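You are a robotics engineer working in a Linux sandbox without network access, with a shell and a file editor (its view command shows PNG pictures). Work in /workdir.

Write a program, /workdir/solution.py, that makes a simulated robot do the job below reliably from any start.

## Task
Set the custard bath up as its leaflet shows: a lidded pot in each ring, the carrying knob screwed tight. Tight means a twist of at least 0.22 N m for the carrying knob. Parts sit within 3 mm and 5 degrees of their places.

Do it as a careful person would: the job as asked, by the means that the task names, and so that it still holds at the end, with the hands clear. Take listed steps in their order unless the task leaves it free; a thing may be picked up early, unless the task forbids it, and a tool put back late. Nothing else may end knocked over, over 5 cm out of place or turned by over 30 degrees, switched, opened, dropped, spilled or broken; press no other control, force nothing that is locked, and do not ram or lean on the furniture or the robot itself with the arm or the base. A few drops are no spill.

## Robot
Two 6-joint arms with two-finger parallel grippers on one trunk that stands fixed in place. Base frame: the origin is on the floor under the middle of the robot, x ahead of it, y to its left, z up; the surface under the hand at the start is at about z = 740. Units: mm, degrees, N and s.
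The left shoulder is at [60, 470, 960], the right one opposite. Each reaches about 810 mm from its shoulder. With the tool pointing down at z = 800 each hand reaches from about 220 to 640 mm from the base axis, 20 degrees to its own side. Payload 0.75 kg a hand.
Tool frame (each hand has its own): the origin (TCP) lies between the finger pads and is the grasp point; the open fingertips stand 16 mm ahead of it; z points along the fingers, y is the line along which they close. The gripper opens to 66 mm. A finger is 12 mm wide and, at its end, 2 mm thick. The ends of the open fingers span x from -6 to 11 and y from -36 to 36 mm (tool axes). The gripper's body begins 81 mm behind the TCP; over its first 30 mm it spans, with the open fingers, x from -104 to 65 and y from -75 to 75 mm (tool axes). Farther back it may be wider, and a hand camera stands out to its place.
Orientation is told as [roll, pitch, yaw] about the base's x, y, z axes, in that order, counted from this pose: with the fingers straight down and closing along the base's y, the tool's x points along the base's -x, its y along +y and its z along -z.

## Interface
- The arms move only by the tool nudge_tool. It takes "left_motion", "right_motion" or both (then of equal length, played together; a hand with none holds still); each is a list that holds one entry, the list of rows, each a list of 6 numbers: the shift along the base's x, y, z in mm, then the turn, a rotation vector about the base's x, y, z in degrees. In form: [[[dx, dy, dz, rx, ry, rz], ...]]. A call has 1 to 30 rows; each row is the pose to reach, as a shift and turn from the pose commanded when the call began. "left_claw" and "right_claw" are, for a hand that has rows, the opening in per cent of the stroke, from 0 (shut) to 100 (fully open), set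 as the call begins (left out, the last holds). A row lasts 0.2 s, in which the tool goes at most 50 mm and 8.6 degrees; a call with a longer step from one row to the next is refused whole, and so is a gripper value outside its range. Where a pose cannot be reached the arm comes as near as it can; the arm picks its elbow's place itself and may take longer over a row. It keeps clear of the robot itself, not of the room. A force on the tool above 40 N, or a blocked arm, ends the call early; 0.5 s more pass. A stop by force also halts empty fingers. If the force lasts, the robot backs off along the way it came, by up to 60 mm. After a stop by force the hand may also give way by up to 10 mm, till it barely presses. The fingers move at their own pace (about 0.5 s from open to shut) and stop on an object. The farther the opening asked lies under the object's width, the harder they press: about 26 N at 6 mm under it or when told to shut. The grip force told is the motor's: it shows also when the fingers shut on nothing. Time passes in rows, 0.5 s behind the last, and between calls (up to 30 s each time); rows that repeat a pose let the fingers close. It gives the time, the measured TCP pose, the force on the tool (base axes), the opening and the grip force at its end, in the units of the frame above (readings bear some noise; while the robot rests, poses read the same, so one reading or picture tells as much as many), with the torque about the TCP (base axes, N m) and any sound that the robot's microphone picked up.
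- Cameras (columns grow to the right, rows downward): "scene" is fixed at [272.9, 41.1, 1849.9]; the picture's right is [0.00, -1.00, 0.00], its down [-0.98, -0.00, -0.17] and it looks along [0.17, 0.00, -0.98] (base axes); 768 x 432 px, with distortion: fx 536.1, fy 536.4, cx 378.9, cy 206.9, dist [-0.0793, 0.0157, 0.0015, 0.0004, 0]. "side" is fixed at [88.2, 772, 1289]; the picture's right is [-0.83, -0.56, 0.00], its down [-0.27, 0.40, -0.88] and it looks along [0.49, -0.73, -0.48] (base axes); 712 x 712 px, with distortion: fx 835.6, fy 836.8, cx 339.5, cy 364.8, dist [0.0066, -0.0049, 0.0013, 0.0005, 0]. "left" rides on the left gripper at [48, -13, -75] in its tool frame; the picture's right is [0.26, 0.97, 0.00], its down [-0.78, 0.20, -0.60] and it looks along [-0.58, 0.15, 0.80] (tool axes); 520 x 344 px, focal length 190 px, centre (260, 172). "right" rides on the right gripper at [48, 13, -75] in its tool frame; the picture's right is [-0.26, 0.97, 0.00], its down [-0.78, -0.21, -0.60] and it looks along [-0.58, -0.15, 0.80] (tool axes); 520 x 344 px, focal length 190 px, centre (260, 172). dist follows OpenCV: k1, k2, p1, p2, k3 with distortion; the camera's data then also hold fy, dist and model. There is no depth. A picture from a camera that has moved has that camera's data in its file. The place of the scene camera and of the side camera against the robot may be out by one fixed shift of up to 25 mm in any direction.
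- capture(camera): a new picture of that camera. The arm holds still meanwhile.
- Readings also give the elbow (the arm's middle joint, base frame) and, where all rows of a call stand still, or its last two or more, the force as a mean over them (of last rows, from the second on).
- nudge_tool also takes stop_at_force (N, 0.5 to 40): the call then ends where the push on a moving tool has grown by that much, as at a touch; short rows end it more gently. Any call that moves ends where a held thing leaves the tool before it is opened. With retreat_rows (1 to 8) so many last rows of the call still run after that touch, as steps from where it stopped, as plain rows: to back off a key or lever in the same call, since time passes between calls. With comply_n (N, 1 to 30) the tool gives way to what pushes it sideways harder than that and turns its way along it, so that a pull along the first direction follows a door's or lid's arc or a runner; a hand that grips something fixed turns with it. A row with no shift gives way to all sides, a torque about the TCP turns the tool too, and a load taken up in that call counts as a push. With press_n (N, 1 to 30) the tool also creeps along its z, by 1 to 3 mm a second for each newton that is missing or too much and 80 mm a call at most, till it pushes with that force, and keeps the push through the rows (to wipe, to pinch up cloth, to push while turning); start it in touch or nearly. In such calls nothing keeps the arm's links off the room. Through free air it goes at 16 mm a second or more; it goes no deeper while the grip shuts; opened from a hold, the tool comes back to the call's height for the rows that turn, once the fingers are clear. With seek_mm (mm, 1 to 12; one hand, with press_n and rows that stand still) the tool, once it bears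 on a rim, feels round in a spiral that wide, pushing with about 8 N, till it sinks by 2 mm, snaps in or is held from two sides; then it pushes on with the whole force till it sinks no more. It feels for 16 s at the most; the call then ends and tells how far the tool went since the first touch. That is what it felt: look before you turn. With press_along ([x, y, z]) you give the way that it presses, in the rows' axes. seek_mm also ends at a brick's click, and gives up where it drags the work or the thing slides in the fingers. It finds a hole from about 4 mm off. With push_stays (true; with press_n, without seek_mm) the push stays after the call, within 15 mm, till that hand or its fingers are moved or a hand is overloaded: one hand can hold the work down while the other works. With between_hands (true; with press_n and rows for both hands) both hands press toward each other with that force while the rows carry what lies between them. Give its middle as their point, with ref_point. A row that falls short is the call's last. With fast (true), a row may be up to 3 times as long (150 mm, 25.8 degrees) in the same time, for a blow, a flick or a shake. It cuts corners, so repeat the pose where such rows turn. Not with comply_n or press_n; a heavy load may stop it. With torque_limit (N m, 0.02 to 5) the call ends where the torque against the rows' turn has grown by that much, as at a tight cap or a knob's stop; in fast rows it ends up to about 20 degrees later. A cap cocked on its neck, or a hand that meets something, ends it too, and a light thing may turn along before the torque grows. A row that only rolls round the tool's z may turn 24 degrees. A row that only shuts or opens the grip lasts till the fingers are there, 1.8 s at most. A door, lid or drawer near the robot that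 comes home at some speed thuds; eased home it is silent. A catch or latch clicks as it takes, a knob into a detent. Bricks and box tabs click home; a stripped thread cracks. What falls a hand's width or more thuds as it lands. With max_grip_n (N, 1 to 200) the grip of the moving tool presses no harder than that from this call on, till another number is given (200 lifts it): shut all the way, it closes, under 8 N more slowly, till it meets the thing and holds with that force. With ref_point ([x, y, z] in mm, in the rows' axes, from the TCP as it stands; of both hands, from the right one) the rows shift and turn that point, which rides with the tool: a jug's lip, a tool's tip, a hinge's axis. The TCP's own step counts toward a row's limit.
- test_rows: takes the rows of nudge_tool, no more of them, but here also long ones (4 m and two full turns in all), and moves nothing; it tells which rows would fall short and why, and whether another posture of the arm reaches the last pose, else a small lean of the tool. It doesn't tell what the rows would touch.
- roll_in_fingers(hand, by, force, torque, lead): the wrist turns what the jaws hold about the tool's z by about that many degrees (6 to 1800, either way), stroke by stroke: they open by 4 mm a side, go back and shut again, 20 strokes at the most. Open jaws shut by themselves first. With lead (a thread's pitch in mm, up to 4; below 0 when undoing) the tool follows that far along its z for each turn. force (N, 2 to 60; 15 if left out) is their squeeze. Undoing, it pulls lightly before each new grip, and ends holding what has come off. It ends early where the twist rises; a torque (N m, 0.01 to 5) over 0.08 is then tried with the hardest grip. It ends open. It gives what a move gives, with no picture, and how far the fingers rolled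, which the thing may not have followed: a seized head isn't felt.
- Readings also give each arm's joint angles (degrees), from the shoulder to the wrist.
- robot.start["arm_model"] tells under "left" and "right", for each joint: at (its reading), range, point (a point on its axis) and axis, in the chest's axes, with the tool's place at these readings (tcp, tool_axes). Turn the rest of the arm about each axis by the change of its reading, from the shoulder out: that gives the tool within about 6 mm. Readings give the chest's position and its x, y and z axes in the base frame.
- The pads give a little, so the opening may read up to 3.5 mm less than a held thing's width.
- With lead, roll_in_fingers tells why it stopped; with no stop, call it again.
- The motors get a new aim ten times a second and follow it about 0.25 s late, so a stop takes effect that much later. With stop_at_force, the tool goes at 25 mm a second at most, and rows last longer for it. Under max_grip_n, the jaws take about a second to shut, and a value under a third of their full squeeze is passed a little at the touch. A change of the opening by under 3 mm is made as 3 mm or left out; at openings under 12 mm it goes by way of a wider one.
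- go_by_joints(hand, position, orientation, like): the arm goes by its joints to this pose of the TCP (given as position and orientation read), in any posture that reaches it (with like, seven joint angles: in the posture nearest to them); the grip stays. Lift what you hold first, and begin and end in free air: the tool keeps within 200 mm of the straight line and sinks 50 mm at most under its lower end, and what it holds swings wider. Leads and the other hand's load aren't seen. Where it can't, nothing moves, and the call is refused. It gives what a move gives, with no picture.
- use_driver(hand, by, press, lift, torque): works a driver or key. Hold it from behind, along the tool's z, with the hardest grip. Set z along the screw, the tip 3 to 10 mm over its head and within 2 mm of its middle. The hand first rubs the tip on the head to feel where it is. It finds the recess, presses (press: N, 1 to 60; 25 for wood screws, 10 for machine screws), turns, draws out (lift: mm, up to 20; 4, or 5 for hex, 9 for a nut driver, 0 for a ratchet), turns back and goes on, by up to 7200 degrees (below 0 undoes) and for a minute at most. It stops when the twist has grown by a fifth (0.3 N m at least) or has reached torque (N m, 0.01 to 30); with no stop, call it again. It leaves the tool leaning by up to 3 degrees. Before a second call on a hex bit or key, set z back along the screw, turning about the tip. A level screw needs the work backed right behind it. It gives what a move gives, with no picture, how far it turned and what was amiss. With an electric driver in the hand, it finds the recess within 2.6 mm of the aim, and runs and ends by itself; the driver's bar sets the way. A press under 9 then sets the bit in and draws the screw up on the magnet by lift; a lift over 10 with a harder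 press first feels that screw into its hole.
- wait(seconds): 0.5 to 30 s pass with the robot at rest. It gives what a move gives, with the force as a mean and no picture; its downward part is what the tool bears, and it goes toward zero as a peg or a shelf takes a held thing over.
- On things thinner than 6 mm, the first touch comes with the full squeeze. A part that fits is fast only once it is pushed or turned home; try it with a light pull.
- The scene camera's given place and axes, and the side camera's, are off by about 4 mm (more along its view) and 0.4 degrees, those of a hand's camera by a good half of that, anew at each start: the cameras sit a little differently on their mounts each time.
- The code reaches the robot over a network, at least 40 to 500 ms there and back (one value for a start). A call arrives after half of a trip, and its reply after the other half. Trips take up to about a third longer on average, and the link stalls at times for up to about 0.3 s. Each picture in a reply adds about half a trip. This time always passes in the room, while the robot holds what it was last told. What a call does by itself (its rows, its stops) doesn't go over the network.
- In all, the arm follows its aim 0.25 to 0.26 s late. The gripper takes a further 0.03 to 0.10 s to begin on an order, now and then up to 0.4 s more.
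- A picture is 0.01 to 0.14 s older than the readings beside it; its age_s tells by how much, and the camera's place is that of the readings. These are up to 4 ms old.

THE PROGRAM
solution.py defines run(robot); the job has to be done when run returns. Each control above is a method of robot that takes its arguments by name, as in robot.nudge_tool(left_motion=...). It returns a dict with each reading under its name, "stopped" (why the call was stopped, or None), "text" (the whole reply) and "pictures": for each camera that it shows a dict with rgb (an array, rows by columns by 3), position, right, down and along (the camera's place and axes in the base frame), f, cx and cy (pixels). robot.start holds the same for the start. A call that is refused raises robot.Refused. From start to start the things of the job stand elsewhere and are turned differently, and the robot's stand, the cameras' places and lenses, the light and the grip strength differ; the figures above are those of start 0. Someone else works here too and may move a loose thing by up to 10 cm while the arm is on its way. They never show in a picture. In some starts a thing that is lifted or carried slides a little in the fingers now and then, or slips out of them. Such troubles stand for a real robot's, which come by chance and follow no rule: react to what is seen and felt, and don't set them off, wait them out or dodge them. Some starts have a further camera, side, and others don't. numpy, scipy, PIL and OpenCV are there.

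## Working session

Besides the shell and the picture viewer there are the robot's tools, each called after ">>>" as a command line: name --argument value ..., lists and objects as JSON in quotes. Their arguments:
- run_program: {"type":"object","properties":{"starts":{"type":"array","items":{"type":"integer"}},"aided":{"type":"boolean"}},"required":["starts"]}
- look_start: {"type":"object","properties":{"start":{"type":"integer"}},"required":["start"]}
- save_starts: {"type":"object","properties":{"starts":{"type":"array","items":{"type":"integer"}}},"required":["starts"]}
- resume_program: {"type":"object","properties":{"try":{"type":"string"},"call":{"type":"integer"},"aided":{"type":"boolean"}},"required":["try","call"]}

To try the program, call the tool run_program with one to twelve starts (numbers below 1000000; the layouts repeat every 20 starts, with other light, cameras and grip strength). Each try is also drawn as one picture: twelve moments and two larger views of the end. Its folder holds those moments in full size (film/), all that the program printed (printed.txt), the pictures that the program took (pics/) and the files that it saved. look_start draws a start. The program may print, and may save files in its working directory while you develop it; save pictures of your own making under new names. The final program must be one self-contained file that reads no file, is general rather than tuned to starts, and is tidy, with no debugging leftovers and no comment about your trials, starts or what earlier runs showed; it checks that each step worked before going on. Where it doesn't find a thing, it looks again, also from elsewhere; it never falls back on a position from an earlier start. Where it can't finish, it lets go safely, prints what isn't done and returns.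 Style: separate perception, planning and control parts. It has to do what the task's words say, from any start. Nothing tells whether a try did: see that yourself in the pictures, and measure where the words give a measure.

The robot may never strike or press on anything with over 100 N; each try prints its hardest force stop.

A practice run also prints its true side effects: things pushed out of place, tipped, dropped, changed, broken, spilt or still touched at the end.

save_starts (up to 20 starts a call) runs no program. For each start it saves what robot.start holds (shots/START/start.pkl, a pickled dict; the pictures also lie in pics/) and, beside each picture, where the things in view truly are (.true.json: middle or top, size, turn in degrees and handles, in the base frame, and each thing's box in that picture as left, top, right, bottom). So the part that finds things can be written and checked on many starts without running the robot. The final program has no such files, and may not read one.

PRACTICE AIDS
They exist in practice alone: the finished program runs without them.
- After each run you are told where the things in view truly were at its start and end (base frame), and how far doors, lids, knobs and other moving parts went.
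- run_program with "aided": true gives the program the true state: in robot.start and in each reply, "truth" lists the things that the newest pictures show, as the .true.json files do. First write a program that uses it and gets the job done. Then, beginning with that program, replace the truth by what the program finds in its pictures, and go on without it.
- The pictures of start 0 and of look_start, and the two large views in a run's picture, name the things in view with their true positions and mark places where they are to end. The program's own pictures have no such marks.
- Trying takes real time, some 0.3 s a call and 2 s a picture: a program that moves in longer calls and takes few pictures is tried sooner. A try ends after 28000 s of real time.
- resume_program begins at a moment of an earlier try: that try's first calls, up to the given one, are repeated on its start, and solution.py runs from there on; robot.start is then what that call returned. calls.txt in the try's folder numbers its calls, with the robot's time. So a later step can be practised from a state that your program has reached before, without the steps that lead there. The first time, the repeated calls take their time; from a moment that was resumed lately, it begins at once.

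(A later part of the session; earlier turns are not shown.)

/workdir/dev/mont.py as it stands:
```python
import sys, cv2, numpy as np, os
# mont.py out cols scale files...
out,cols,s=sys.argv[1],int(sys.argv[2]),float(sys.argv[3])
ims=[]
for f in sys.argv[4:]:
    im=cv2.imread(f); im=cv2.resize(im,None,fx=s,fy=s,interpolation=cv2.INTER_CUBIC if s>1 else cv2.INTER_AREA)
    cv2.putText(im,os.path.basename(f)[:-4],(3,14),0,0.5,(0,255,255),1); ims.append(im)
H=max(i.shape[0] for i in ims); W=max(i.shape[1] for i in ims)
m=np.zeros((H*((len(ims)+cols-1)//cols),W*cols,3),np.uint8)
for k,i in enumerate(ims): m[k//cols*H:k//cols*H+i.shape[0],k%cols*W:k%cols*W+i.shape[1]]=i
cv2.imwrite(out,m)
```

>>> run_program --starts '[61,63,64,65,66,67,68,69,70,71,72,73]'

```text
start 61: the program ran to its end; ended at 1180 s after 541 calls; force stops 0; side effects: none; picture: runs/032_start61/film.png
truly, at the start (base frame, mm): water bath pan middle [479.0, -31.0, 802.0], turned -91.0 degrees; perforated steel trivet middle [588.0, 340.0, 764.0], turned -95.0 degrees; spacer sleeve middle [613.0, 192.0, 757.0], turned -95.0 degrees; four-ring pot holder middle [616.0, -392.0, 783.0], turned -89.0 degrees; custard pot middle [544.0, -238.0, 779.0], turned -89.0 degrees; pot lid middle [506.0, 201.0, 765.0], turned -95.0 degrees; custard pot middle [459.0, -239.0, 779.0], turned -89.0 degrees; pot lid middle [431.0, 212.0, 765.0], turned -95.0 degrees; custard pot middle [460.0, -324.0, 779.0], turned -89.0 degrees; pot lid middle [438.0, 296.0, 765.0], turned -95.0 degrees; custard pot middle [461.0, -409.0, 779.0], turned -89.0 degrees; pot lid middle [445.0, 381.0, 765.0], turned -95.0 degrees; carrying knob middle [644.0, -242.0, 764.0], turned -89.0 degrees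; pot board middle [560.0, -338.0, 745.0], turned -89.0 degrees; checked napkin middle [475.0, -644.0, 758.0], its own corners [[512.0, -611.0, 741.0], [571.0, -702.0, 741.0], [487.0, -741.0, 741.0], [345.0, -535.0, 741.0]], 28% lying open
truly, at the end (base frame, mm): water bath pan middle [466.0, -29.0, 802.0], turned -92.0 degrees; perforated steel trivet middle [466.0, -29.0, 759.0], turned 176.0 degrees; spacer sleeve middle [466.0, -28.0, 780.0], turned -124.0 degrees; four-ring pot holder middle [466.0, -28.0, 820.0], turned -92.0 degrees; custard pot middle [425.0, 13.0, 783.0], turned -158.0 degrees; pot lid middle [426.0, 13.0, 821.0], turned -122.0 degrees; custard pot middle [509.0, 11.0, 783.0], turned 73.0 degrees; pot lid middle [510.0, 10.0, 821.0], turned 68.0 degrees; custard pot middle [505.0, -71.0, 783.0], turned -18.0 degrees; pot lid middle [505.0, -70.0, 821.0], turned -103.0 degrees; custard pot middle [423.0, -68.0, 783.0], turned -47.0 degrees; pot lid middle [422.0, -68.0, 821.0], turned 68.0 degrees; carrying knob middle [466.0, -29.0, 868.0], turned 46.0 degrees; checked napkin middle [475.0, -644.0, 758.0], its own corners [[512.0, -611.0, 741.0], [571.0, -702.0, 741.0], [487.0, -741.0, 741.0], [345.0, -535.0, 741.0]], 28% lying open; trivet board middle [542.0, 303.0, 745.0], turned -95.0 degrees; pot board middle [560.0, -338.0, 745.0], turned -89.0 degrees

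start 63: the program ran to its end; ended at 995 s after 555 calls; force stops 0; side effects: none; picture: runs/032_start63/film.png
truly, at the start (base frame, mm): water bath pan middle [533.0, -22.0, 802.0], turned -86.0 degrees; perforated steel trivet middle [595.0, 330.0, 764.0], turned -99.0 degrees; spacer sleeve middle [608.0, 181.0, 757.0], turned -99.0 degrees; four-ring pot holder middle [613.0, -384.0, 783.0], turned -87.0 degrees; custard pot middle [534.0, -233.0, 779.0], turned -87.0 degrees; pot lid middle [501.0, 199.0, 765.0], turned -99.0 degrees; custard pot middle [449.0, -238.0, 779.0], turned -87.0 degrees; pot lid middle [428.0, 216.0, 765.0], turned -99.0 degrees; custard pot middle [454.0, -323.0, 779.0], turned -87.0 degrees; pot lid middle [442.0, 300.0, 765.0], turned -99.0 degrees; custard pot middle [459.0, -407.0, 779.0], turned -87.0 degrees; pot lid middle [456.0, 384.0, 765.0], turned -99.0 degrees; carrying knob middle [634.0, -232.0, 764.0], turned -87.0 degrees; pot board middle [554.0, -332.0, 745.0], turned -87.0 degrees; checked napkin middle [475.0, -644.0, 758.0], its own corners [[512.0, -611.0, 741.0], [571.0, -702.0, 741.0], [487.0, -741.0, 741.0], [345.0, -535.0, 741.0]], 28% lying open; trivet board middle [546.0, 298.0, 745.0], turned -99.0 degrees
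truly, at the end (base frame, mm): water bath pan middle [529.0, -22.0, 802.0], turned -85.0 degrees; perforated steel trivet middle [529.0, -22.0, 759.0], turned 170.0 degrees; spacer sleeve middle [529.0, -22.0, 780.0], turned -125.0 degrees; four-ring pot holder middle [530.0, -22.0, 820.0], turned 5.0 degrees; custard pot middle [485.0, 15.0, 783.0], turned -152.0 degrees; pot lid middle [486.0, 15.0, 821.0], turned -124.0 degrees; custard pot middle [569.0, 23.0, 783.0], turned 90.0 degrees; pot lid middle [569.0, 23.0, 821.0], turned -124.0 degrees; custard pot middle [574.0, -60.0, 783.0], turned -11.0 degrees; pot lid middle [573.0, -61.0, 821.0], turned -54.0 degrees; custard pot middle [491.0, -66.0, 783.0], turned -40.0 degrees; pot lid middle [492.0, -66.0, 821.0], turned 127.0 degrees; carrying knob middle [529.0, -22.0, 868.0], turned 60.0 degrees; checked napkin middle [475.0, -644.0, 758.0], its own corners [[512.0, -611.0, 741.0], [571.0, -702.0, 741.0], [487.0, -741.0, 741.0], [345.0, -535.0, 741.0]], 28% lying open; pot board middle [554.0, -332.0, 745.0], turned -87.0 degrees; trivet board middle [546.0, 298.0, 745.0], turned -99.0 degrees

start 64: the program ran to its end; ended at 1025 s after 560 calls; force stops 0; side effects: none; picture: runs/032_start64/film.png
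truly, at the start (base frame, mm): water bath pan middle [479.0, -23.0, 802.0], turned -82.0 degrees; perforated steel trivet middle [579.0, 346.0, 764.0], turned -92.0 degrees; spacer sleeve middle [613.0, 200.0, 757.0], turned -92.0 degrees; four-ring pot holder middle [600.0, -389.0, 783.0], turned -89.0 degrees; custard pot middle [527.0, -235.0, 779.0], turned -89.0 degrees; pot lid middle [505.0, 203.0, 765.0], turned -92.0 degrees; custard pot middle [442.0, -237.0, 779.0], turned -89.0 degrees; pot lid middle [430.0, 210.0, 765.0], turned -92.0 degrees; custard pot middle [444.0, -322.0, 779.0], turned -89.0 degrees; pot lid middle [432.0, 295.0, 765.0], turned -92.0 degrees; custard pot middle [446.0, -407.0, 779.0], turned -89.0 degrees; pot lid middle [434.0, 380.0, 765.0], turned -92.0 degrees; carrying knob middle [627.0, -238.0, 764.0], turned -89.0 degrees; pot board middle [544.0, -335.0, 745.0], turned -89.0 degrees; trivet board middle [535.0, 307.0, 745.0], turned -92.0 degrees
truly, at the end (base frame, mm): water bath pan middle [477.0, -21.0, 802.0], turned -83.0 degrees; perforated steel trivet middle [476.0, -20.0, 759.0], turned 171.0 degrees; spacer sleeve middle [476.0, -20.0, 780.0], turned -118.0 degrees; four-ring pot holder middle [477.0, -21.0, 820.0], turned 6.0 degrees; custard pot middle [430.0, 17.0, 783.0], turned 178.0 degrees; pot lid middle [430.0, 16.0, 821.0], turned -118.0 degrees; custard pot middle [513.0, 25.0, 783.0], turned 88.0 degrees; pot lid middle [513.0, 24.0, 821.0], turned 172.0 degrees; custard pot middle [521.0, -59.0, 783.0], turned -4.0 degrees; pot lid middle [521.0, -59.0, 821.0], turned -39.0 degrees; custard pot middle [440.0, -66.0, 783.0], turned -46.0 degrees; pot lid middle [438.0, -67.0, 821.0],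 turned 85.0 degrees; carrying knob middle [477.0, -21.0, 868.0], turned 141.0 degrees; checked napkin middle [475.0, -644.0, 758.0], its own corners [[512.0, -611.0, 741.0], [571.0, -702.0, 741.0], [487.0, -741.0, 741.0], [345.0, -535.0, 741.0]], 28% lying open; pot board middle [544.0, -335.0, 745.0], turned -89.0 degrees; trivet board middle [535.0, 307.0, 745.0], turned -92.0 degrees
the pot is not where it should be; trying again
the pot slipped out of the fingers; trying again

start 65: the program ran to its end; ended at 991 s after 580 calls; force stops 0; side effects: none; picture: runs/032_start65/film.png
truly, at the start (base frame, mm): water bath pan middle [493.0, -20.0, 802.0], turned -79.0 degrees; perforated steel trivet middle [592.0, 340.0, 764.0], turned -96.0 degrees; spacer sleeve middle [613.0, 192.0, 757.0], turned -96.0 degrees; four-ring pot holder middle [622.0, -392.0, 783.0], turned -89.0 degrees; custard pot middle [549.0, -238.0, 779.0], turned -89.0 degrees; pot lid middle [506.0, 204.0, 765.0], turned -96.0 degrees; custard pot middle [464.0, -239.0, 779.0], turned -89.0 degrees; pot lid middle [432.0, 217.0, 765.0], turned -96.0 degrees; custard pot middle [466.0, -324.0, 779.0], turned -89.0 degrees; pot lid middle [441.0, 301.0, 765.0], turned -96.0 degrees; custard pot middle [467.0, -409.0, 779.0], turned -89.0 degrees; pot lid middle [450.0, 386.0, 765.0], turned -96.0 degrees; carrying knob middle [649.0, -241.0, 764.0], turned -89.0 degrees; pot board middle [566.0, -337.0, 745.0], turned -89.0 degrees; trivet board middle [545.0, 305.0, 745.0], turned -96.0 degrees
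truly, at the end (base frame, mm): water bath pan middle [483.0, -19.0, 802.0], turned -84.0 degrees; perforated steel trivet middle [482.0, -19.0, 759.0], turned 164.0 degrees; spacer sleeve middle [483.0, -19.0, 780.0], turned -136.0 degrees; four-ring pot holder middle [483.0, -19.0, 820.0], turned 6.0 degrees; custard pot middle [437.0, 18.0, 783.0], turned -148.0 degrees; pot lid middle [436.0, 18.0, 821.0], turned -115.0 degrees; custard pot middle [520.0, 26.0, 783.0], turned 82.0 degrees; pot lid middle [519.0, 26.0, 821.0], turned -115.0 degrees; custard pot middle [527.0, -57.0, 783.0], turned -9.0 degrees; pot lid middle [527.0, -56.0, 821.0], turned -55.0 degrees; custard pot middle [446.0, -64.0, 783.0], turned -39.0 degrees; pot lid middle [444.0, -64.0, 821.0], turned 75.0 degrees; carrying knob middle [483.0, -19.0, 868.0], turned 167.0 degrees; checked napkin middle [475.0, -644.0, 758.0], its own corners [[512.0, -611.0, 741.0], [571.0, -702.0, 741.0], [487.0, -741.0, 741.0], [345.0, -535.0, 741.0]], 28% lying open; trivet board middle [545.0, 305.0, 745.0], turned -96.0 degrees; pot board middle [566.0, -337.0, 745.0], turned -89.0 degrees
the sleeve is not where it should be; trying again

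start 66: the program ran to its end; ended at 603 s after 345 calls; force stops 0; side effects: none; picture: runs/032_start66/film.png
truly, at the start (base frame, mm): water bath pan middle [547.0, -17.0, 802.0], turned -85.0 degrees; perforated steel trivet middle [574.0, 338.0, 764.0], turned -86.0 degrees; spacer sleeve middle [622.0, 197.0, 757.0], turned -86.0 degrees; four-ring pot holder middle [610.0, -385.0, 783.0], turned -90.0 degrees; custard pot middle [540.0, -230.0, 779.0], turned -90.0 degrees; pot lid middle [514.0, 188.0, 765.0], turned -86.0 degrees; custard pot middle [455.0, -230.0, 779.0], turned -90.0 degrees; pot lid middle [439.0, 188.0, 765.0], turned -86.0 degrees; custard pot middle [455.0, -315.0, 779.0], turned -90.0 degrees; pot lid middle [433.0, 272.0, 765.0], turned -86.0 degrees; custard pot middle [455.0, -400.0, 779.0], turned -90.0 degrees; pot lid middle [426.0, 357.0, 765.0], turned -86.0 degrees; carrying knob middle [640.0, -235.0, 764.0], turned -90.0 degrees; pot board middle [555.0, -330.0, 745.0], turned -90.0 degrees; trivet board middle [534.0, 295.0, 745.0], turned -86.0 degrees
truly, at the end (base frame, mm): water bath pan middle [351.0, -50.0, 802.0], turned -90.0 degrees; perforated steel trivet middle [351.0, -51.0, 759.0], turned 175.0 degrees; spacer sleeve middle [352.0, -50.0, 780.0], turned -115.0 degrees; four-ring pot holder middle [351.0, -50.0, 820.0], turned 0.0 degrees; custard pot middle [540.0, -230.0, 779.0], turned -90.0 degrees; pot lid middle [514.0, 188.0, 765.0], turned -86.0 degrees; custard pot middle [455.0, -230.0, 779.0], turned -90.0 degrees; pot lid middle [439.0, 188.0, 765.0], turned -86.0 degrees; custard pot middle [455.0, -315.0, 779.0], turned -90.0 degrees; pot lid middle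 [433.0, 273.0, 765.0], turned -86.0 degrees; custard pot middle [455.0, -400.0, 779.0], turned -90.0 degrees; pot lid middle [426.0, 357.0, 765.0], turned -86.0 degrees; carrying knob middle [285.0, -255.0, 756.0], turned 154.0 degrees; checked napkin middle [475.0, -644.0, 758.0], its own corners [[512.0, -611.0, 741.0], [571.0, -702.0, 741.0], [487.0, -741.0, 741.0], [345.0, -535.0, 741.0]], 28% lying open; trivet board middle [534.0, 295.0, 745.0], turned -86.0 degrees; pot board middle [555.0, -330.0, 745.0], turned -90.0 degrees
the knob is not where it should be; trying again
the thread did not take the knob; trying again
the thread did not take the knob; trying again
the thread did not take the knob; trying again
the thread did not take the knob; trying again
Giving up: the knob is not where it should be. Not done: start the knob on its thread; screw the knob tight; set pot 1 in its ring; set pot 2 in its ring; set pot 3 in its ring; set pot 4 in its ring; put the lid on pot 1; put the lid on pot 2; put the lid on pot 3; put the lid on pot 4; look the bath over; slide the pan back to where it stood; take the hands clear.

start 67: the program ran to its end; ended at 1111 s after 552 calls; force stops 0; side effects: none; picture: runs/032_start67/film.png
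truly, at the start (base frame, mm): water bath pan middle [543.0, -24.0, 802.0], turned -86.0 degrees; perforated steel trivet middle [592.0, 331.0, 764.0], turned -95.0 degrees; spacer sleeve middle [616.0, 183.0, 757.0], turned -95.0 degrees; four-ring pot holder middle [608.0, -398.0, 783.0], turned -87.0 degrees; custard pot middle [529.0, -248.0, 779.0], turned -87.0 degrees; pot lid middle [508.0, 194.0, 765.0], turned -95.0 degrees; custard pot middle [444.0, -253.0, 779.0], turned -87.0 degrees; pot lid middle [434.0, 205.0, 765.0], turned -95.0 degrees; custard pot middle [449.0, -338.0, 779.0], turned -87.0 degrees; pot lid middle [442.0, 290.0, 765.0], turned -95.0 degrees; custard pot middle [454.0, -422.0, 779.0], turned -87.0 degrees; pot lid middle [450.0, 375.0, 765.0], turned -95.0 degrees; carrying knob middle [629.0, -247.0, 764.0], turned -87.0 degrees; pot board middle [550.0, -347.0, 745.0], turned -87.0 degrees; trivet board middle [546.0, 295.0, 745.0], turned -95.0 degrees
truly, at the end (base frame, mm): water bath pan middle [531.0, -24.0, 802.0], turned -91.0 degrees; perforated steel trivet middle [531.0, -23.0, 759.0], turned -93.0 degrees; spacer sleeve middle [531.0, -24.0, 780.0], turned -164.0 degrees; four-ring pot holder middle [531.0, -24.0, 820.0], turned -1.0 degrees; custard pot middle [491.0, 17.0, 783.0], turned -155.0 degrees; pot lid middle [491.0, 18.0, 821.0], turned -123.0 degrees; custard pot middle [571.0, 16.0, 783.0], turned 66.0 degrees; pot lid middle [572.0, 15.0, 821.0], turned -123.0 degrees; custard pot middle [571.0, -67.0, 783.0], turned -14.0 degrees; pot lid middle [572.0, -68.0, 821.0], turned -124.0 degrees; custard pot middle [489.0, -64.0, 783.0], turned -44.0 degrees; pot lid middle [488.0, -65.0, 821.0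], turned 77.0 degrees; carrying knob middle [531.0, -24.0, 868.0], turned 130.0 degrees; checked napkin middle [475.0, -644.0, 758.0], its own corners [[512.0, -611.0, 741.0], [571.0, -702.0, 741.0], [487.0, -741.0, 741.0], [345.0, -535.0, 741.0]], 28% lying open; pot board middle [550.0, -347.0, 745.0], turned -87.0 degrees; trivet board middle [546.0, 295.0, 745.0], turned -95.0 degrees

start 68: the program ran to its end; ended at 1117 s after 536 calls; force stops 0; side effects: none; picture: runs/032_start68/film.png
truly, at the start (base frame, mm): water bath pan middle [477.0, -10.0, 802.0], turned -94.0 degrees; perforated steel trivet middle [586.0, 349.0, 764.0], turned -88.0 degrees; spacer sleeve middle [628.0, 205.0, 757.0], turned -88.0 degrees; four-ring pot holder middle [600.0, -369.0, 783.0], turned -86.0 degrees; custard pot middle [519.0, -219.0, 779.0], turned -86.0 degrees; pot lid middle [521.0, 201.0, 765.0], turned -88.0 degrees; custard pot middle [435.0, -225.0, 779.0], turned -86.0 degrees; pot lid middle [445.0, 203.0, 765.0], turned -88.0 degrees; custard pot middle [441.0, -310.0, 779.0], turned -86.0 degrees; pot lid middle [442.0, 288.0, 765.0], turned -88.0 degrees; custard pot middle [446.0, -394.0, 779.0], turned -86.0 degrees; pot lid middle [439.0, 373.0, 765.0], turned -88.0 degrees; carrying knob middle [620.0, -217.0, 764.0], turned -86.0 degrees; pot board middle [541.0, -318.0, 745.0], turned -86.0 degrees; trivet board middle [545.0, 307.0, 745.0], turned -88.0 degrees
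truly, at the end (base frame, mm): water bath pan middle [470.0, -9.0, 802.0], turned -102.0 degrees; perforated steel trivet middle [469.0, -9.0, 759.0], turned -177.0 degrees; spacer sleeve middle [470.0, -10.0, 780.0], turned -118.0 degrees; four-ring pot holder middle [469.0, -10.0, 820.0], turned -12.0 degrees; custard pot middle [437.0, 39.0, 783.0], turned -165.0 degrees; pot lid middle [437.0, 38.0, 821.0], turned -116.0 degrees; custard pot middle [519.0, 21.0, 783.0], turned 75.0 degrees; pot lid middle [519.0, 21.0, 821.0], turned 94.0 degrees; custard pot middle [500.0, -59.0, 783.0], turned -24.0 degrees; pot lid middle [499.0, -59.0, 821.0], turned -117.0 degrees; custard pot middle [420.0, -40.0, 783.0], turned -56.0 degrees; pot lid middle [420.0, -39.0, 821.0], turned 74.0 degrees; carrying knob middle [470.0, -9.0, 868.0], turned 41.0 degrees; checked napkin middle [475.0, -644.0, 758.0], its own corners [[512.0, -611.0, 741.0], [571.0, -702.0, 741.0], [487.0, -741.0, 741.0], [345.0, -535.0, 741.0]], 28% lying open; pot board middle [541.0, -318.0, 745.0], turned -86.0 degrees; trivet board middle [545.0, 307.0, 745.0], turned -88.0 degrees

start 69: the program ran to its end; ended at 1162 s after 555 calls; force stops 0; side effects: none; picture: runs/032_start69/film.png
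truly, at the start (base frame, mm): water bath pan middle [554.0, -24.0, 802.0], turned -91.0 degrees; perforated steel trivet middle [598.0, 330.0, 764.0], turned -90.0 degrees; spacer sleeve middle [635.0, 185.0, 757.0], turned -90.0 degrees; four-ring pot holder middle [625.0, -384.0, 783.0], turned -90.0 degrees; custard pot middle [556.0, -229.0, 779.0], turned -90.0 degrees; pot lid middle [527.0, 185.0, 765.0], turned -90.0 degrees; custard pot middle [471.0, -228.0, 779.0], turned -90.0 degrees; pot lid middle [452.0, 190.0, 765.0], turned -90.0 degrees; custard pot middle [470.0, -313.0, 779.0], turned -90.0 degrees; pot lid middle [452.0, 275.0, 765.0], turned -90.0 degrees; custard pot middle [469.0, -398.0, 779.0], turned -90.0 degrees; pot lid middle [452.0, 360.0, 765.0], turned -90.0 degrees; carrying knob middle [656.0, -235.0, 764.0], turned -90.0 degrees; pot board middle [570.0, -329.0, 745.0], turned -90.0 degrees
truly, at the end (base frame, mm): water bath pan middle [555.0, -26.0, 802.0], turned -93.0 degrees; perforated steel trivet middle [555.0, -26.0, 759.0], turned -86.0 degrees; spacer sleeve middle [555.0, -26.0, 780.0], turned -118.0 degrees; four-ring pot holder middle [555.0, -27.0, 820.0], turned -93.0 degrees; custard pot middle [517.0, 17.0, 783.0], turned -161.0 degrees; pot lid middle [518.0, 17.0, 821.0], turned -120.0 degrees; custard pot middle [598.0, 12.0, 783.0], turned 69.0 degrees; pot lid middle [597.0, 12.0, 821.0], turned -171.0 degrees; custard pot middle [594.0, -71.0, 783.0], turned -10.0 degrees; pot lid middle [595.0, -71.0, 821.0], turned -40.0 degrees; custard pot middle [511.0, -67.0, 783.0], turned -50.0 degrees; pot lid middle [510.0, -66.0, 821.0], turned 89.0 degrees; carrying knob middle [555.0, -26.0, 868.0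], turned -47.0 degrees; checked napkin middle [475.0, -644.0, 758.0], its own corners [[512.0, -611.0, 741.0], [571.0, -702.0, 741.0], [487.0, -741.0, 741.0], [345.0, -535.0, 741.0]], 28% lying open; pot board middle [570.0, -329.0, 745.0], turned -90.0 degrees; trivet board middle [555.0, 290.0, 745.0], turned -90.0 degrees

start 70: the program ran to its end; ended at 1045 s after 548 calls; force stops 0; side effects: none; picture: runs/032_start70/film.png
truly, at the start (base frame, mm): water bath pan middle [568.0, -16.0, 802.0], turned -87.0 degrees; perforated steel trivet middle [591.0, 351.0, 764.0], turned -93.0 degrees; spacer sleeve middle [621.0, 205.0, 757.0], turned -93.0 degrees; four-ring pot holder middle [600.0, -395.0, 783.0], turned -90.0 degrees; custard pot middle [532.0, -239.0, 779.0], turned -90.0 degrees; pot lid middle [514.0, 210.0, 765.0], turned -93.0 degrees; custard pot middle [447.0, -238.0, 779.0], turned -90.0 degrees; pot lid middle [439.0, 218.0, 765.0], turned -93.0 degrees; custard pot middle [446.0, -323.0, 779.0], turned -90.0 degrees; pot lid middle [443.0, 303.0, 765.0], turned -93.0 degrees; custard pot middle [445.0, -408.0, 779.0], turned -90.0 degrees; pot lid middle [447.0, 388.0, 765.0], turned -93.0 degrees; carrying knob middle [632.0, -245.0, 764.0], turned -90.0 degrees; trivet board middle [546.0, 313.0, 745.0], turned -93.0 degrees; pot board middle [546.0, -339.0, 745.0], turned -90.0 degrees
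truly, at the end (base frame, mm): water bath pan middle [568.0, -20.0, 802.0], turned -92.0 degrees; perforated steel trivet middle [568.0, -19.0, 759.0], turned -146.0 degrees; spacer sleeve middle [569.0, -20.0, 780.0], turned -124.0 degrees; four-ring pot holder middle [568.0, -20.0, 820.0], turned -2.0 degrees; custard pot middle [528.0, 20.0, 783.0], turned -151.0 degrees; pot lid middle [528.0, 19.0, 821.0], turned -123.0 degrees; custard pot middle [610.0, 19.0, 783.0], turned 79.0 degrees; pot lid middle [610.0, 18.0, 821.0], turned 167.0 degrees; custard pot middle [607.0, -64.0, 783.0], turned 0.0 degrees; pot lid middle [607.0, -65.0, 821.0], turned -124.0 degrees; custard pot middle [525.0, -60.0, 783.0], turned -51.0 degrees; pot lid middle [525.0, -62.0, 821.0], turned 127.0 degrees; carrying knob middle [568.0, -20.0, 868.0], turned 124.0 degrees; checked napkin middle [475.0, -644.0, 758.0], its own corners [[512.0, -611.0, 741.0], [571.0, -702.0, 741.0], [487.0, -741.0, 741.0], [345.0, -535.0, 741.0]], 28% lying open; pot board middle [546.0, -339.0, 745.0], turned -90.0 degrees; trivet board middle [546.0, 313.0, 745.0], turned -93.0 degrees

start 71: the program ran to its end; ended at 1094 s after 556 calls; force stops 0; side effects: none; picture: runs/032_start71/film.png
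truly, at the start (base frame, mm): water bath pan middle [482.0, -9.0, 802.0], turned -92.0 degrees; perforated steel trivet middle [598.0, 330.0, 764.0], turned -90.0 degrees; spacer sleeve middle [635.0, 185.0, 757.0], turned -90.0 degrees; four-ring pot holder middle [620.0, -398.0, 783.0], turned -90.0 degrees; custard pot middle [550.0, -243.0, 779.0], turned -90.0 degrees; pot lid middle [527.0, 185.0, 765.0], turned -90.0 degrees; custard pot middle [465.0, -243.0, 779.0], turned -90.0 degrees; pot lid middle [452.0, 190.0, 765.0], turned -90.0 degrees; custard pot middle [465.0, -328.0, 779.0], turned -90.0 degrees; pot lid middle [452.0, 275.0, 765.0], turned -90.0 degrees; custard pot middle [465.0, -413.0, 779.0], turned -90.0 degrees; pot lid middle [452.0, 360.0, 765.0], turned -90.0 degrees; carrying knob middle [650.0, -248.0, 764.0], turned -90.0 degrees; pot board middle [565.0, -343.0, 745.0], turned -90.0 degrees
truly, at the end (base frame, mm): water bath pan middle [391.0, -4.0, 802.0], turned -99.0 degrees; perforated steel trivet middle [391.0, -3.0, 759.0], turned -142.0 degrees; spacer sleeve middle [391.0, -4.0, 780.0], turned -123.0 degrees; four-ring pot holder middle [390.0, -4.0, 820.0], turned -99.0 degrees; custard pot middle [355.0, 44.0, 783.0], turned -151.0 degrees; pot lid middle [356.0, 45.0, 821.0], turned -122.0 degrees; custard pot middle [436.0, 29.0, 783.0], turned 67.0 degrees; pot lid middle [437.0, 29.0, 821.0], turned 168.0 degrees; custard pot middle [424.0, -51.0, 783.0], turned -12.0 degrees; pot lid middle [425.0, -52.0, 821.0], turned -32.0 degrees; custard pot middle [343.0, -38.0, 783.0], turned -53.0 degrees; pot lid middle [343.0, -38.0, 821.0], turned 88.0 degrees; carrying knob middle [391.0, -4.0, 868.0], turned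 36.0 degrees; checked napkin middle [475.0, -644.0, 758.0], its own corners [[512.0, -611.0, 741.0], [571.0, -702.0, 741.0], [487.0, -741.0, 741.0], [345.0, -535.0, 741.0]], 28% lying open; pot board middle [565.0, -343.0, 745.0], turned -90.0 degrees; trivet board middle [555.0, 290.0, 745.0], turned -90.0 degrees
the pan is not where it should be; trying again

start 72: the program ran to its end; ended at 1128 s after 576 calls; force stops 0; side effects: none; picture: runs/032_start72/film.png
truly, at the start (base frame, mm): water bath pan middle [539.0, -25.0, 802.0], turned -85.0 degrees; perforated steel trivet middle [587.0, 324.0, 764.0], turned -89.0 degrees; spacer sleeve middle [625.0, 179.0, 757.0], turned -89.0 degrees; four-ring pot holder middle [596.0, -390.0, 783.0], turned -88.0 degrees; custard pot middle [521.0, -238.0, 779.0], turned -88.0 degrees; pot lid middle [517.0, 178.0, 765.0], turned -89.0 degrees; custard pot middle [436.0, -240.0, 779.0], turned -88.0 degrees; pot lid middle [442.0, 182.0, 765.0], turned -89.0 degrees; custard pot middle [439.0, -325.0, 779.0], turned -88.0 degrees; pot lid middle [441.0, 267.0, 765.0], turned -89.0 degrees; custard pot middle [441.0, -410.0, 779.0], turned -88.0 degrees; pot lid middle [440.0, 352.0, 765.0], turned -89.0 degrees; carrying knob middle [621.0, -239.0, 764.0], turned -88.0 degrees; pot board middle [539.0, -337.0, 745.0], turned -88.0 degrees; trivet board middle [544.0, 283.0, 745.0], turned -89.0 degrees
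truly, at the end (base frame, mm): water bath pan middle [535.0, -24.0, 802.0], turned -90.0 degrees; perforated steel trivet middle [534.0, -24.0, 759.0], turned -85.0 degrees; spacer sleeve middle [535.0, -24.0, 780.0], turned -116.0 degrees; four-ring pot holder middle [535.0, -24.0, 820.0], turned 1.0 degrees; custard pot middle [492.0, 15.0, 783.0], turned -148.0 degrees; pot lid middle [493.0, 14.0, 821.0], turned -107.0 degrees; custard pot middle [576.0, 17.0, 783.0], turned 84.0 degrees; pot lid middle [577.0, 17.0, 821.0], turned -137.0 degrees; custard pot middle [576.0, -65.0, 783.0], turned 6.0 degrees; pot lid middle [577.0, -65.0, 821.0], turned -18.0 degrees; custard pot middle [494.0, -66.0, 783.0], turned -47.0 degrees; pot lid middle [493.0, -66.0, 821.0], turned 92.0 degrees; carrying knob middle [535.0, -24.0, 868.0], turned 120.0 degrees; checked napkin middle [475.0, -644.0, 758.0], its own corners [[512.0, -611.0, 741.0], [571.0, -702.0, 741.0], [487.0, -741.0, 741.0], [345.0, -535.0, 741.0]], 28% lying open; pot board middle [539.0, -337.0, 745.0], turned -88.0 degrees; trivet board middle [544.0, 283.0, 745.0], turned -89.0 degrees
something stops the fingers at the pan; trying again

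start 73: the program ran to its end; ended at 951 s after 549 calls; force stops 0; side effects: none; picture: runs/032_start73/film.png
truly, at the start (base frame, mm): water bath pan middle [568.0, -28.0, 802.0], turned -94.0 degrees; perforated steel trivet middle [598.0, 330.0, 764.0], turned -90.0 degrees; spacer sleeve middle [635.0, 185.0, 757.0], turned -90.0 degrees; four-ring pot holder middle [614.0, -396.0, 783.0], turned -88.0 degrees; custard pot middle [539.0, -243.0, 779.0], turned -88.0 degrees; pot lid middle [527.0, 185.0, 765.0], turned -90.0 degrees; custard pot middle [454.0, -246.0, 779.0], turned -88.0 degrees; pot lid middle [452.0, 190.0, 765.0], turned -90.0 degrees; custard pot middle [456.0, -331.0, 779.0], turned -88.0 degrees; pot lid middle [452.0, 275.0, 765.0], turned -90.0 degrees; custard pot middle [459.0, -416.0, 779.0], turned -88.0 degrees; pot lid middle [452.0, 360.0, 765.0], turned -90.0 degrees; carrying knob middle [639.0, -245.0, 764.0], turned -88.0 degrees; pot board middle [557.0, -343.0, 745.0], turned -88.0 degrees; trivet board middle [555.0, 290.0, 745.0], turned -90.0 degrees; checked napkin middle [475.0, -644.0, 758.0], its own corners [[512.0, -611.0, 741.0], [571.0, -702.0, 741.0], [487.0, -741.0, 741.0], [345.0, -535.0, 741.0]], 28% lying open
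truly, at the end (base frame, mm): water bath pan middle [567.0, -31.0, 802.0], turned -95.0 degrees; perforated steel trivet middle [567.0, -31.0, 759.0], turned -143.0 degrees; spacer sleeve middle [567.0, -31.0, 780.0], turned -119.0 degrees; four-ring pot holder middle [567.0, -32.0, 820.0], turned -5.0 degrees; custard pot middle [529.0, 12.0, 783.0], turned -157.0 degrees; pot lid middle [529.0, 12.0, 821.0], turned -119.0 degrees; custard pot middle [613.0, 7.0, 783.0], turned 73.0 degrees; pot lid middle [612.0, 6.0, 821.0], turned -168.0 degrees; custard pot middle [604.0, -77.0, 783.0], turned -16.0 degrees; pot lid middle [603.0, -77.0, 821.0], turned -108.0 degrees; custard pot middle [523.0, -70.0, 783.0], turned -47.0 degrees; pot lid middle [522.0, -71.0, 821.0], turned 91.0 degrees; carrying knob middle [567.0, -31.0, 868.0], turned 140.0 degrees; checked napkin middle [475.0, -644.0, 758.0], its own corners [[512.0, -611.0, 741.0], [571.0, -702.0, 741.0], [487.0, -741.0, 741.0], [345.0, -535.0, 741.0]], 28% lying open; pot board middle [557.0, -343.0, 745.0], turned -88.0 degrees; trivet board middle [555.0, 290.0, 745.0], turned -90.0 degrees
```

```bash
cd /workdir; P=runs/032_start66/pics; ls $P/*.png | xargs -n1 basename | tr '\n' ' '; python dev/mont.py /tmp/m.png 5 0.72 $(ls $P/*_right.png | sed -n '23,47p')
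```

```text
000_left.png 000_right.png 000_scene.png 000_side.png 002_left.png 004_right.png 005_scene.png 009_left.png 015_left.png 023_right.png 029_right.png 034_scene.png 035_scene.png 039_right.png 041_right.png 043_right.png 048_right.png 051_right.png 053_right.png 056_right.png 058_right.png 063_right.png 068_scene.png 069_scene.png 073_left.png 075_left.png 077_left.png 082_left.png 086_left.png 088_left.png 100_left.png 105_left.png 110_scene.png 115_left.png 117_left.png 119_left.png 124_left.png 127_left.png 129_left.png 134_left.png 136_left.png 138_left.png 140_left.png 145_left.png 147_left.png 149_left.png 159_left.png 163_left.png 168_scene.png 171_right.png 173_right.png 175_right.png 180_right.png 183_right.png 185_right.png 194_right.png 198_right.png 203_scene.png 206_right.png 208_right.png 210_right.png 211_right.png 215_right.png 222_right.png 226_scene.png 228_right.png 230_right.png 233_scene.png 235_right.png 237_right.png 239_right.png 240_right.png 244_right.png 249_right.png 251_right.png 253_right.png 265_right.png 270_scene.png 273_right.png 275_right.png 277_right.png 278_right.png 282_right.png 287_right.png 289_right.png 291_right.png 303_right.png 306_scene.png 308_right.png 310_right.png 312_right.png 313_right.png 317_right.png 322_right.png 324_right.png 326_right.png 338_right.png 341_scene.png 343_right.png 345_right.png 347_right.png 348_right.png 352_right.png 356_right.png 358_right.png 361_right.png 373_right.png 375_right.png 379_scene.png 382_right.png 384_right.png 
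```

View /tmp/m.png

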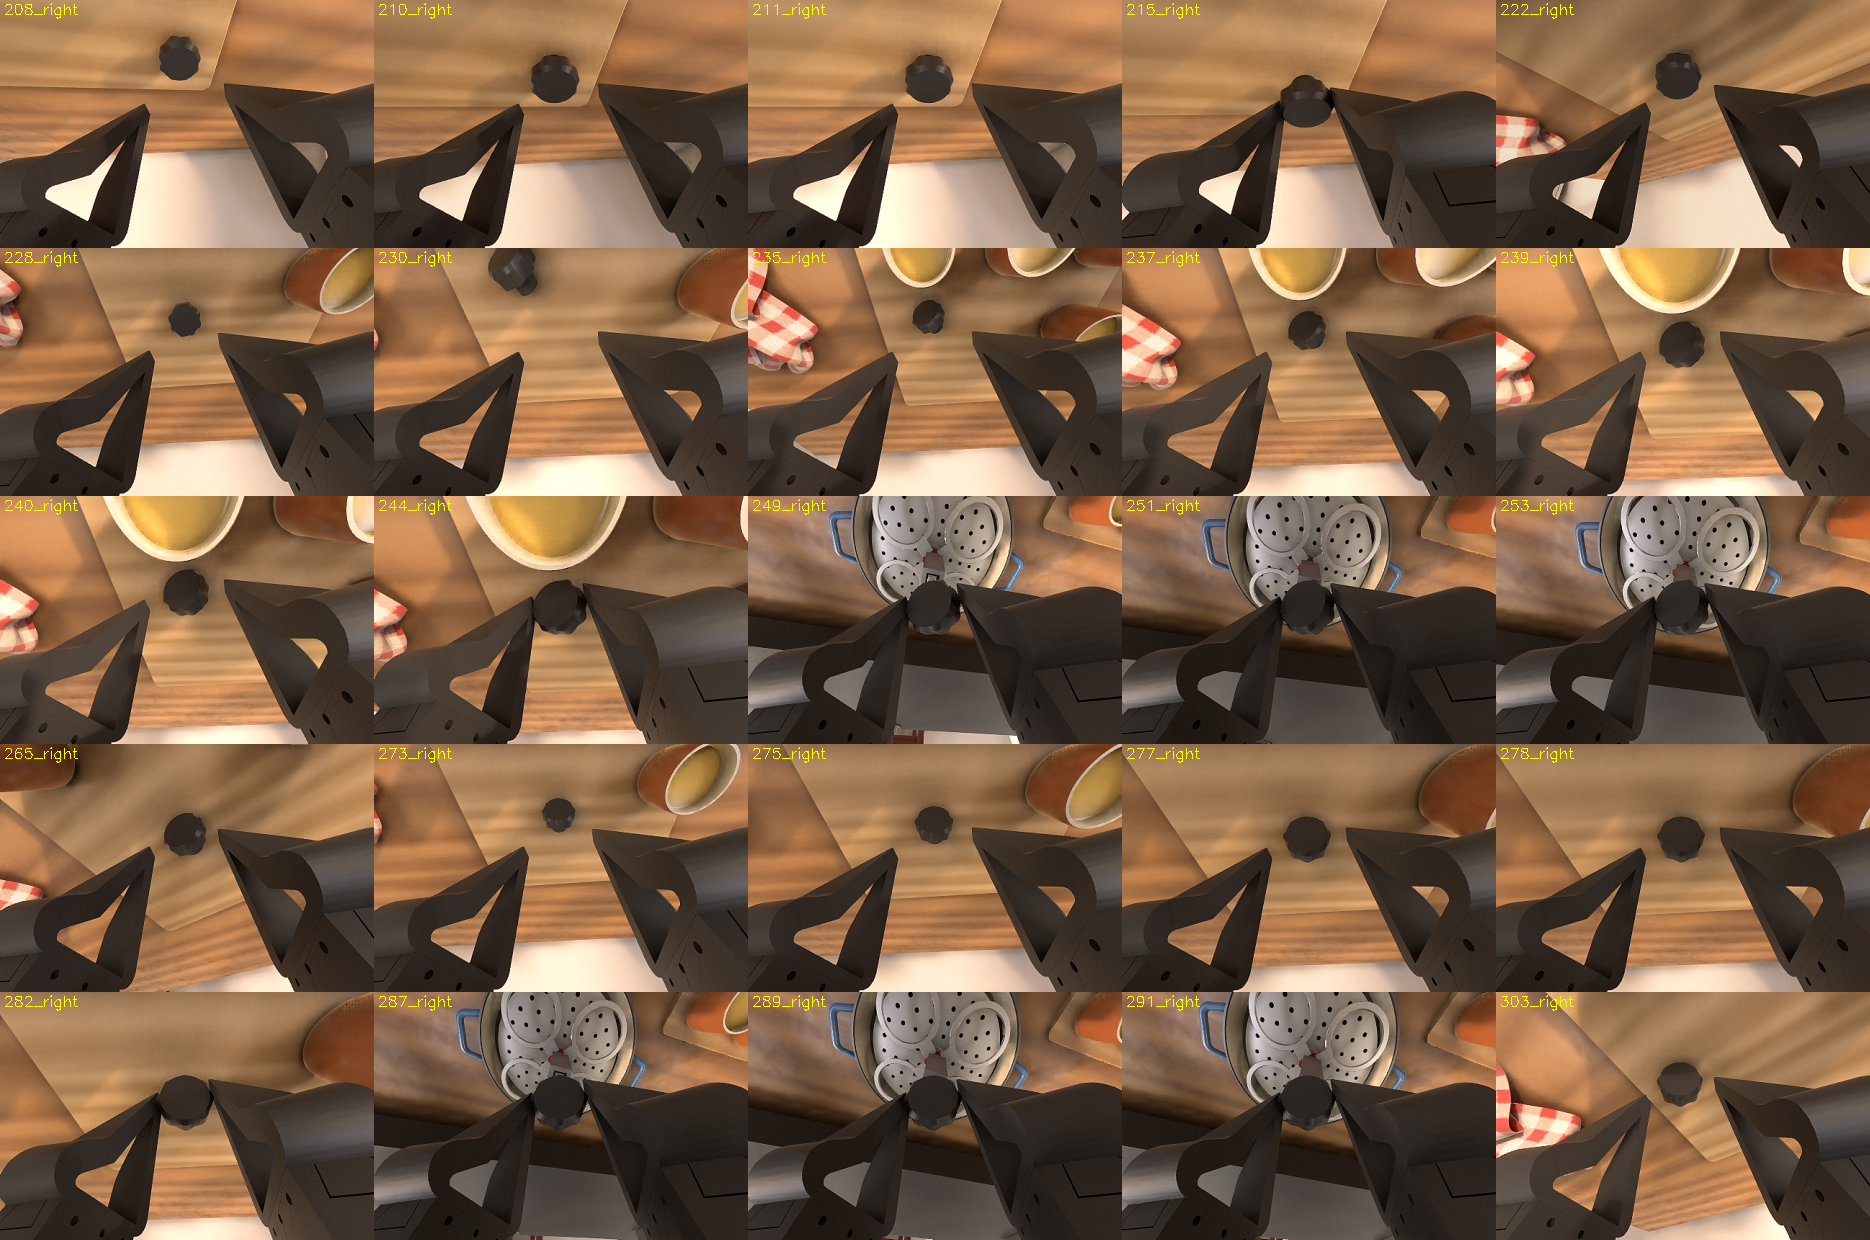

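```bash
cd /workdir && ls && wc -l src/*.py && cat runs/032_start66/printed.txt && grep -n "" runs/032_start66/calls.txt | sed -n 195,260p | cut -c1-200
```

```text
dev
old
pics
runs
shots
solution.py
src
start0
    13 src/00_head.py
   251 src/10_geometry.py
    84 src/15_parts.py
   256 src/20_picture.py
   148 src/25_search.py
   234 src/30_estimate.py
   165 src/35_eyes.py
   425 src/40_planning.py
   141 src/50_control.py
   285 src/55_handling.py
   319 src/60_job.py
  2321 total
the knob is not where it should be; trying again
the thread did not take the knob; trying again
the thread did not take the knob; trying again
the thread did not take the knob; trying again
the thread did not take the knob; trying again
Giving up: the knob is not where it should be. Not done: start the knob on its thread; screw the knob tight; set pot 1 in its ring; set pot 2 in its ring; set pot 3 in its ring; set pot 4 in its ring; put the lid on pot 1; put the lid on pot 2; put the lid on pot 3; put the lid on pot 4; look the bath over; slide the pan back to where it stood; take the hands clear.
195:195 335.6 s nudge_tool
196:196 335.6 s capture
197:197 337.3 s nudge_tool
198:198 337.4 s capture
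199:199 339.6 s nudge_tool
200:200 344.2 s nudge_tool
201:201 344.2 s capture
202:202 349.7 s nudge_tool
203:203 349.7 s capture
204:204 351.5 s nudge_tool
205:205 351.6 s capture
206:206 353.3 s nudge_tool
207:207 353.4 s capture
208:208 353.5 s capture
209:209 355.3 s nudge_tool
210:210 356.9 s nudge_tool
211:211 358.5 s nudge_tool
212:212 358.5 s capture
213:213 363.7 s nudge_tool
214:214 367.5 s nudge_tool
215:215 370.1 s nudge_tool
216:216 370.2 s capture
217:217 371.9 s nudge_tool
218:218 372.0 s capture
219:219 373.7 s nudge_tool
220:220 373.8 s capture
221:221 378.9 s nudge_tool
222:222 380.8 s nudge_tool
223:223 381.9 s nudge_tool
224:224 383.5 s nudge_tool
225:225 388.6 s nudge_tool
226:226 391.5 s nudge_tool
227:227 393.3 s nudge_tool
228:228 394.3 s nudge_tool
229:229 395.8 s nudge_tool
230:230 397.6 s nudge_tool
231:231 397.7 s capture
232:232 400.2 s nudge_tool
233:233 404.8 s nudge_tool
234:234 405.5 s nudge_tool
235:235 405.6 s capture
236:236 410.9 s nudge_tool
237:237 411.7 s nudge_tool
238:238 411.7 s capture
239:239 413.4 s nudge_tool
240:240 413.5 s capture
241:241 415.2 s nudge_tool
242:242 415.3 s capture
243:243 415.5 s capture
244:244 417.3 s nudge_tool
245:245 418.9 s nudge_tool
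246:246 420.4 s nudge_tool
247:247 420.5 s capture
248:248 425.7 s nudge_tool
249:249 428.7 s nudge_tool
250:250 431.4 s nudge_tool
251:251 431.4 s capture
252:252 433.2 s nudge_tool
253:253 433.2 s capture
254:254 435.0 s nudge_tool
255:255 435.1 s capture
256:256 439.9 s nudge_tool
257:257 441.8 s nudge_tool
258:258 443.0 s nudge_tool
259:259 444.6 s nudge_tool
260:260 449.8 s nudge_tool
```

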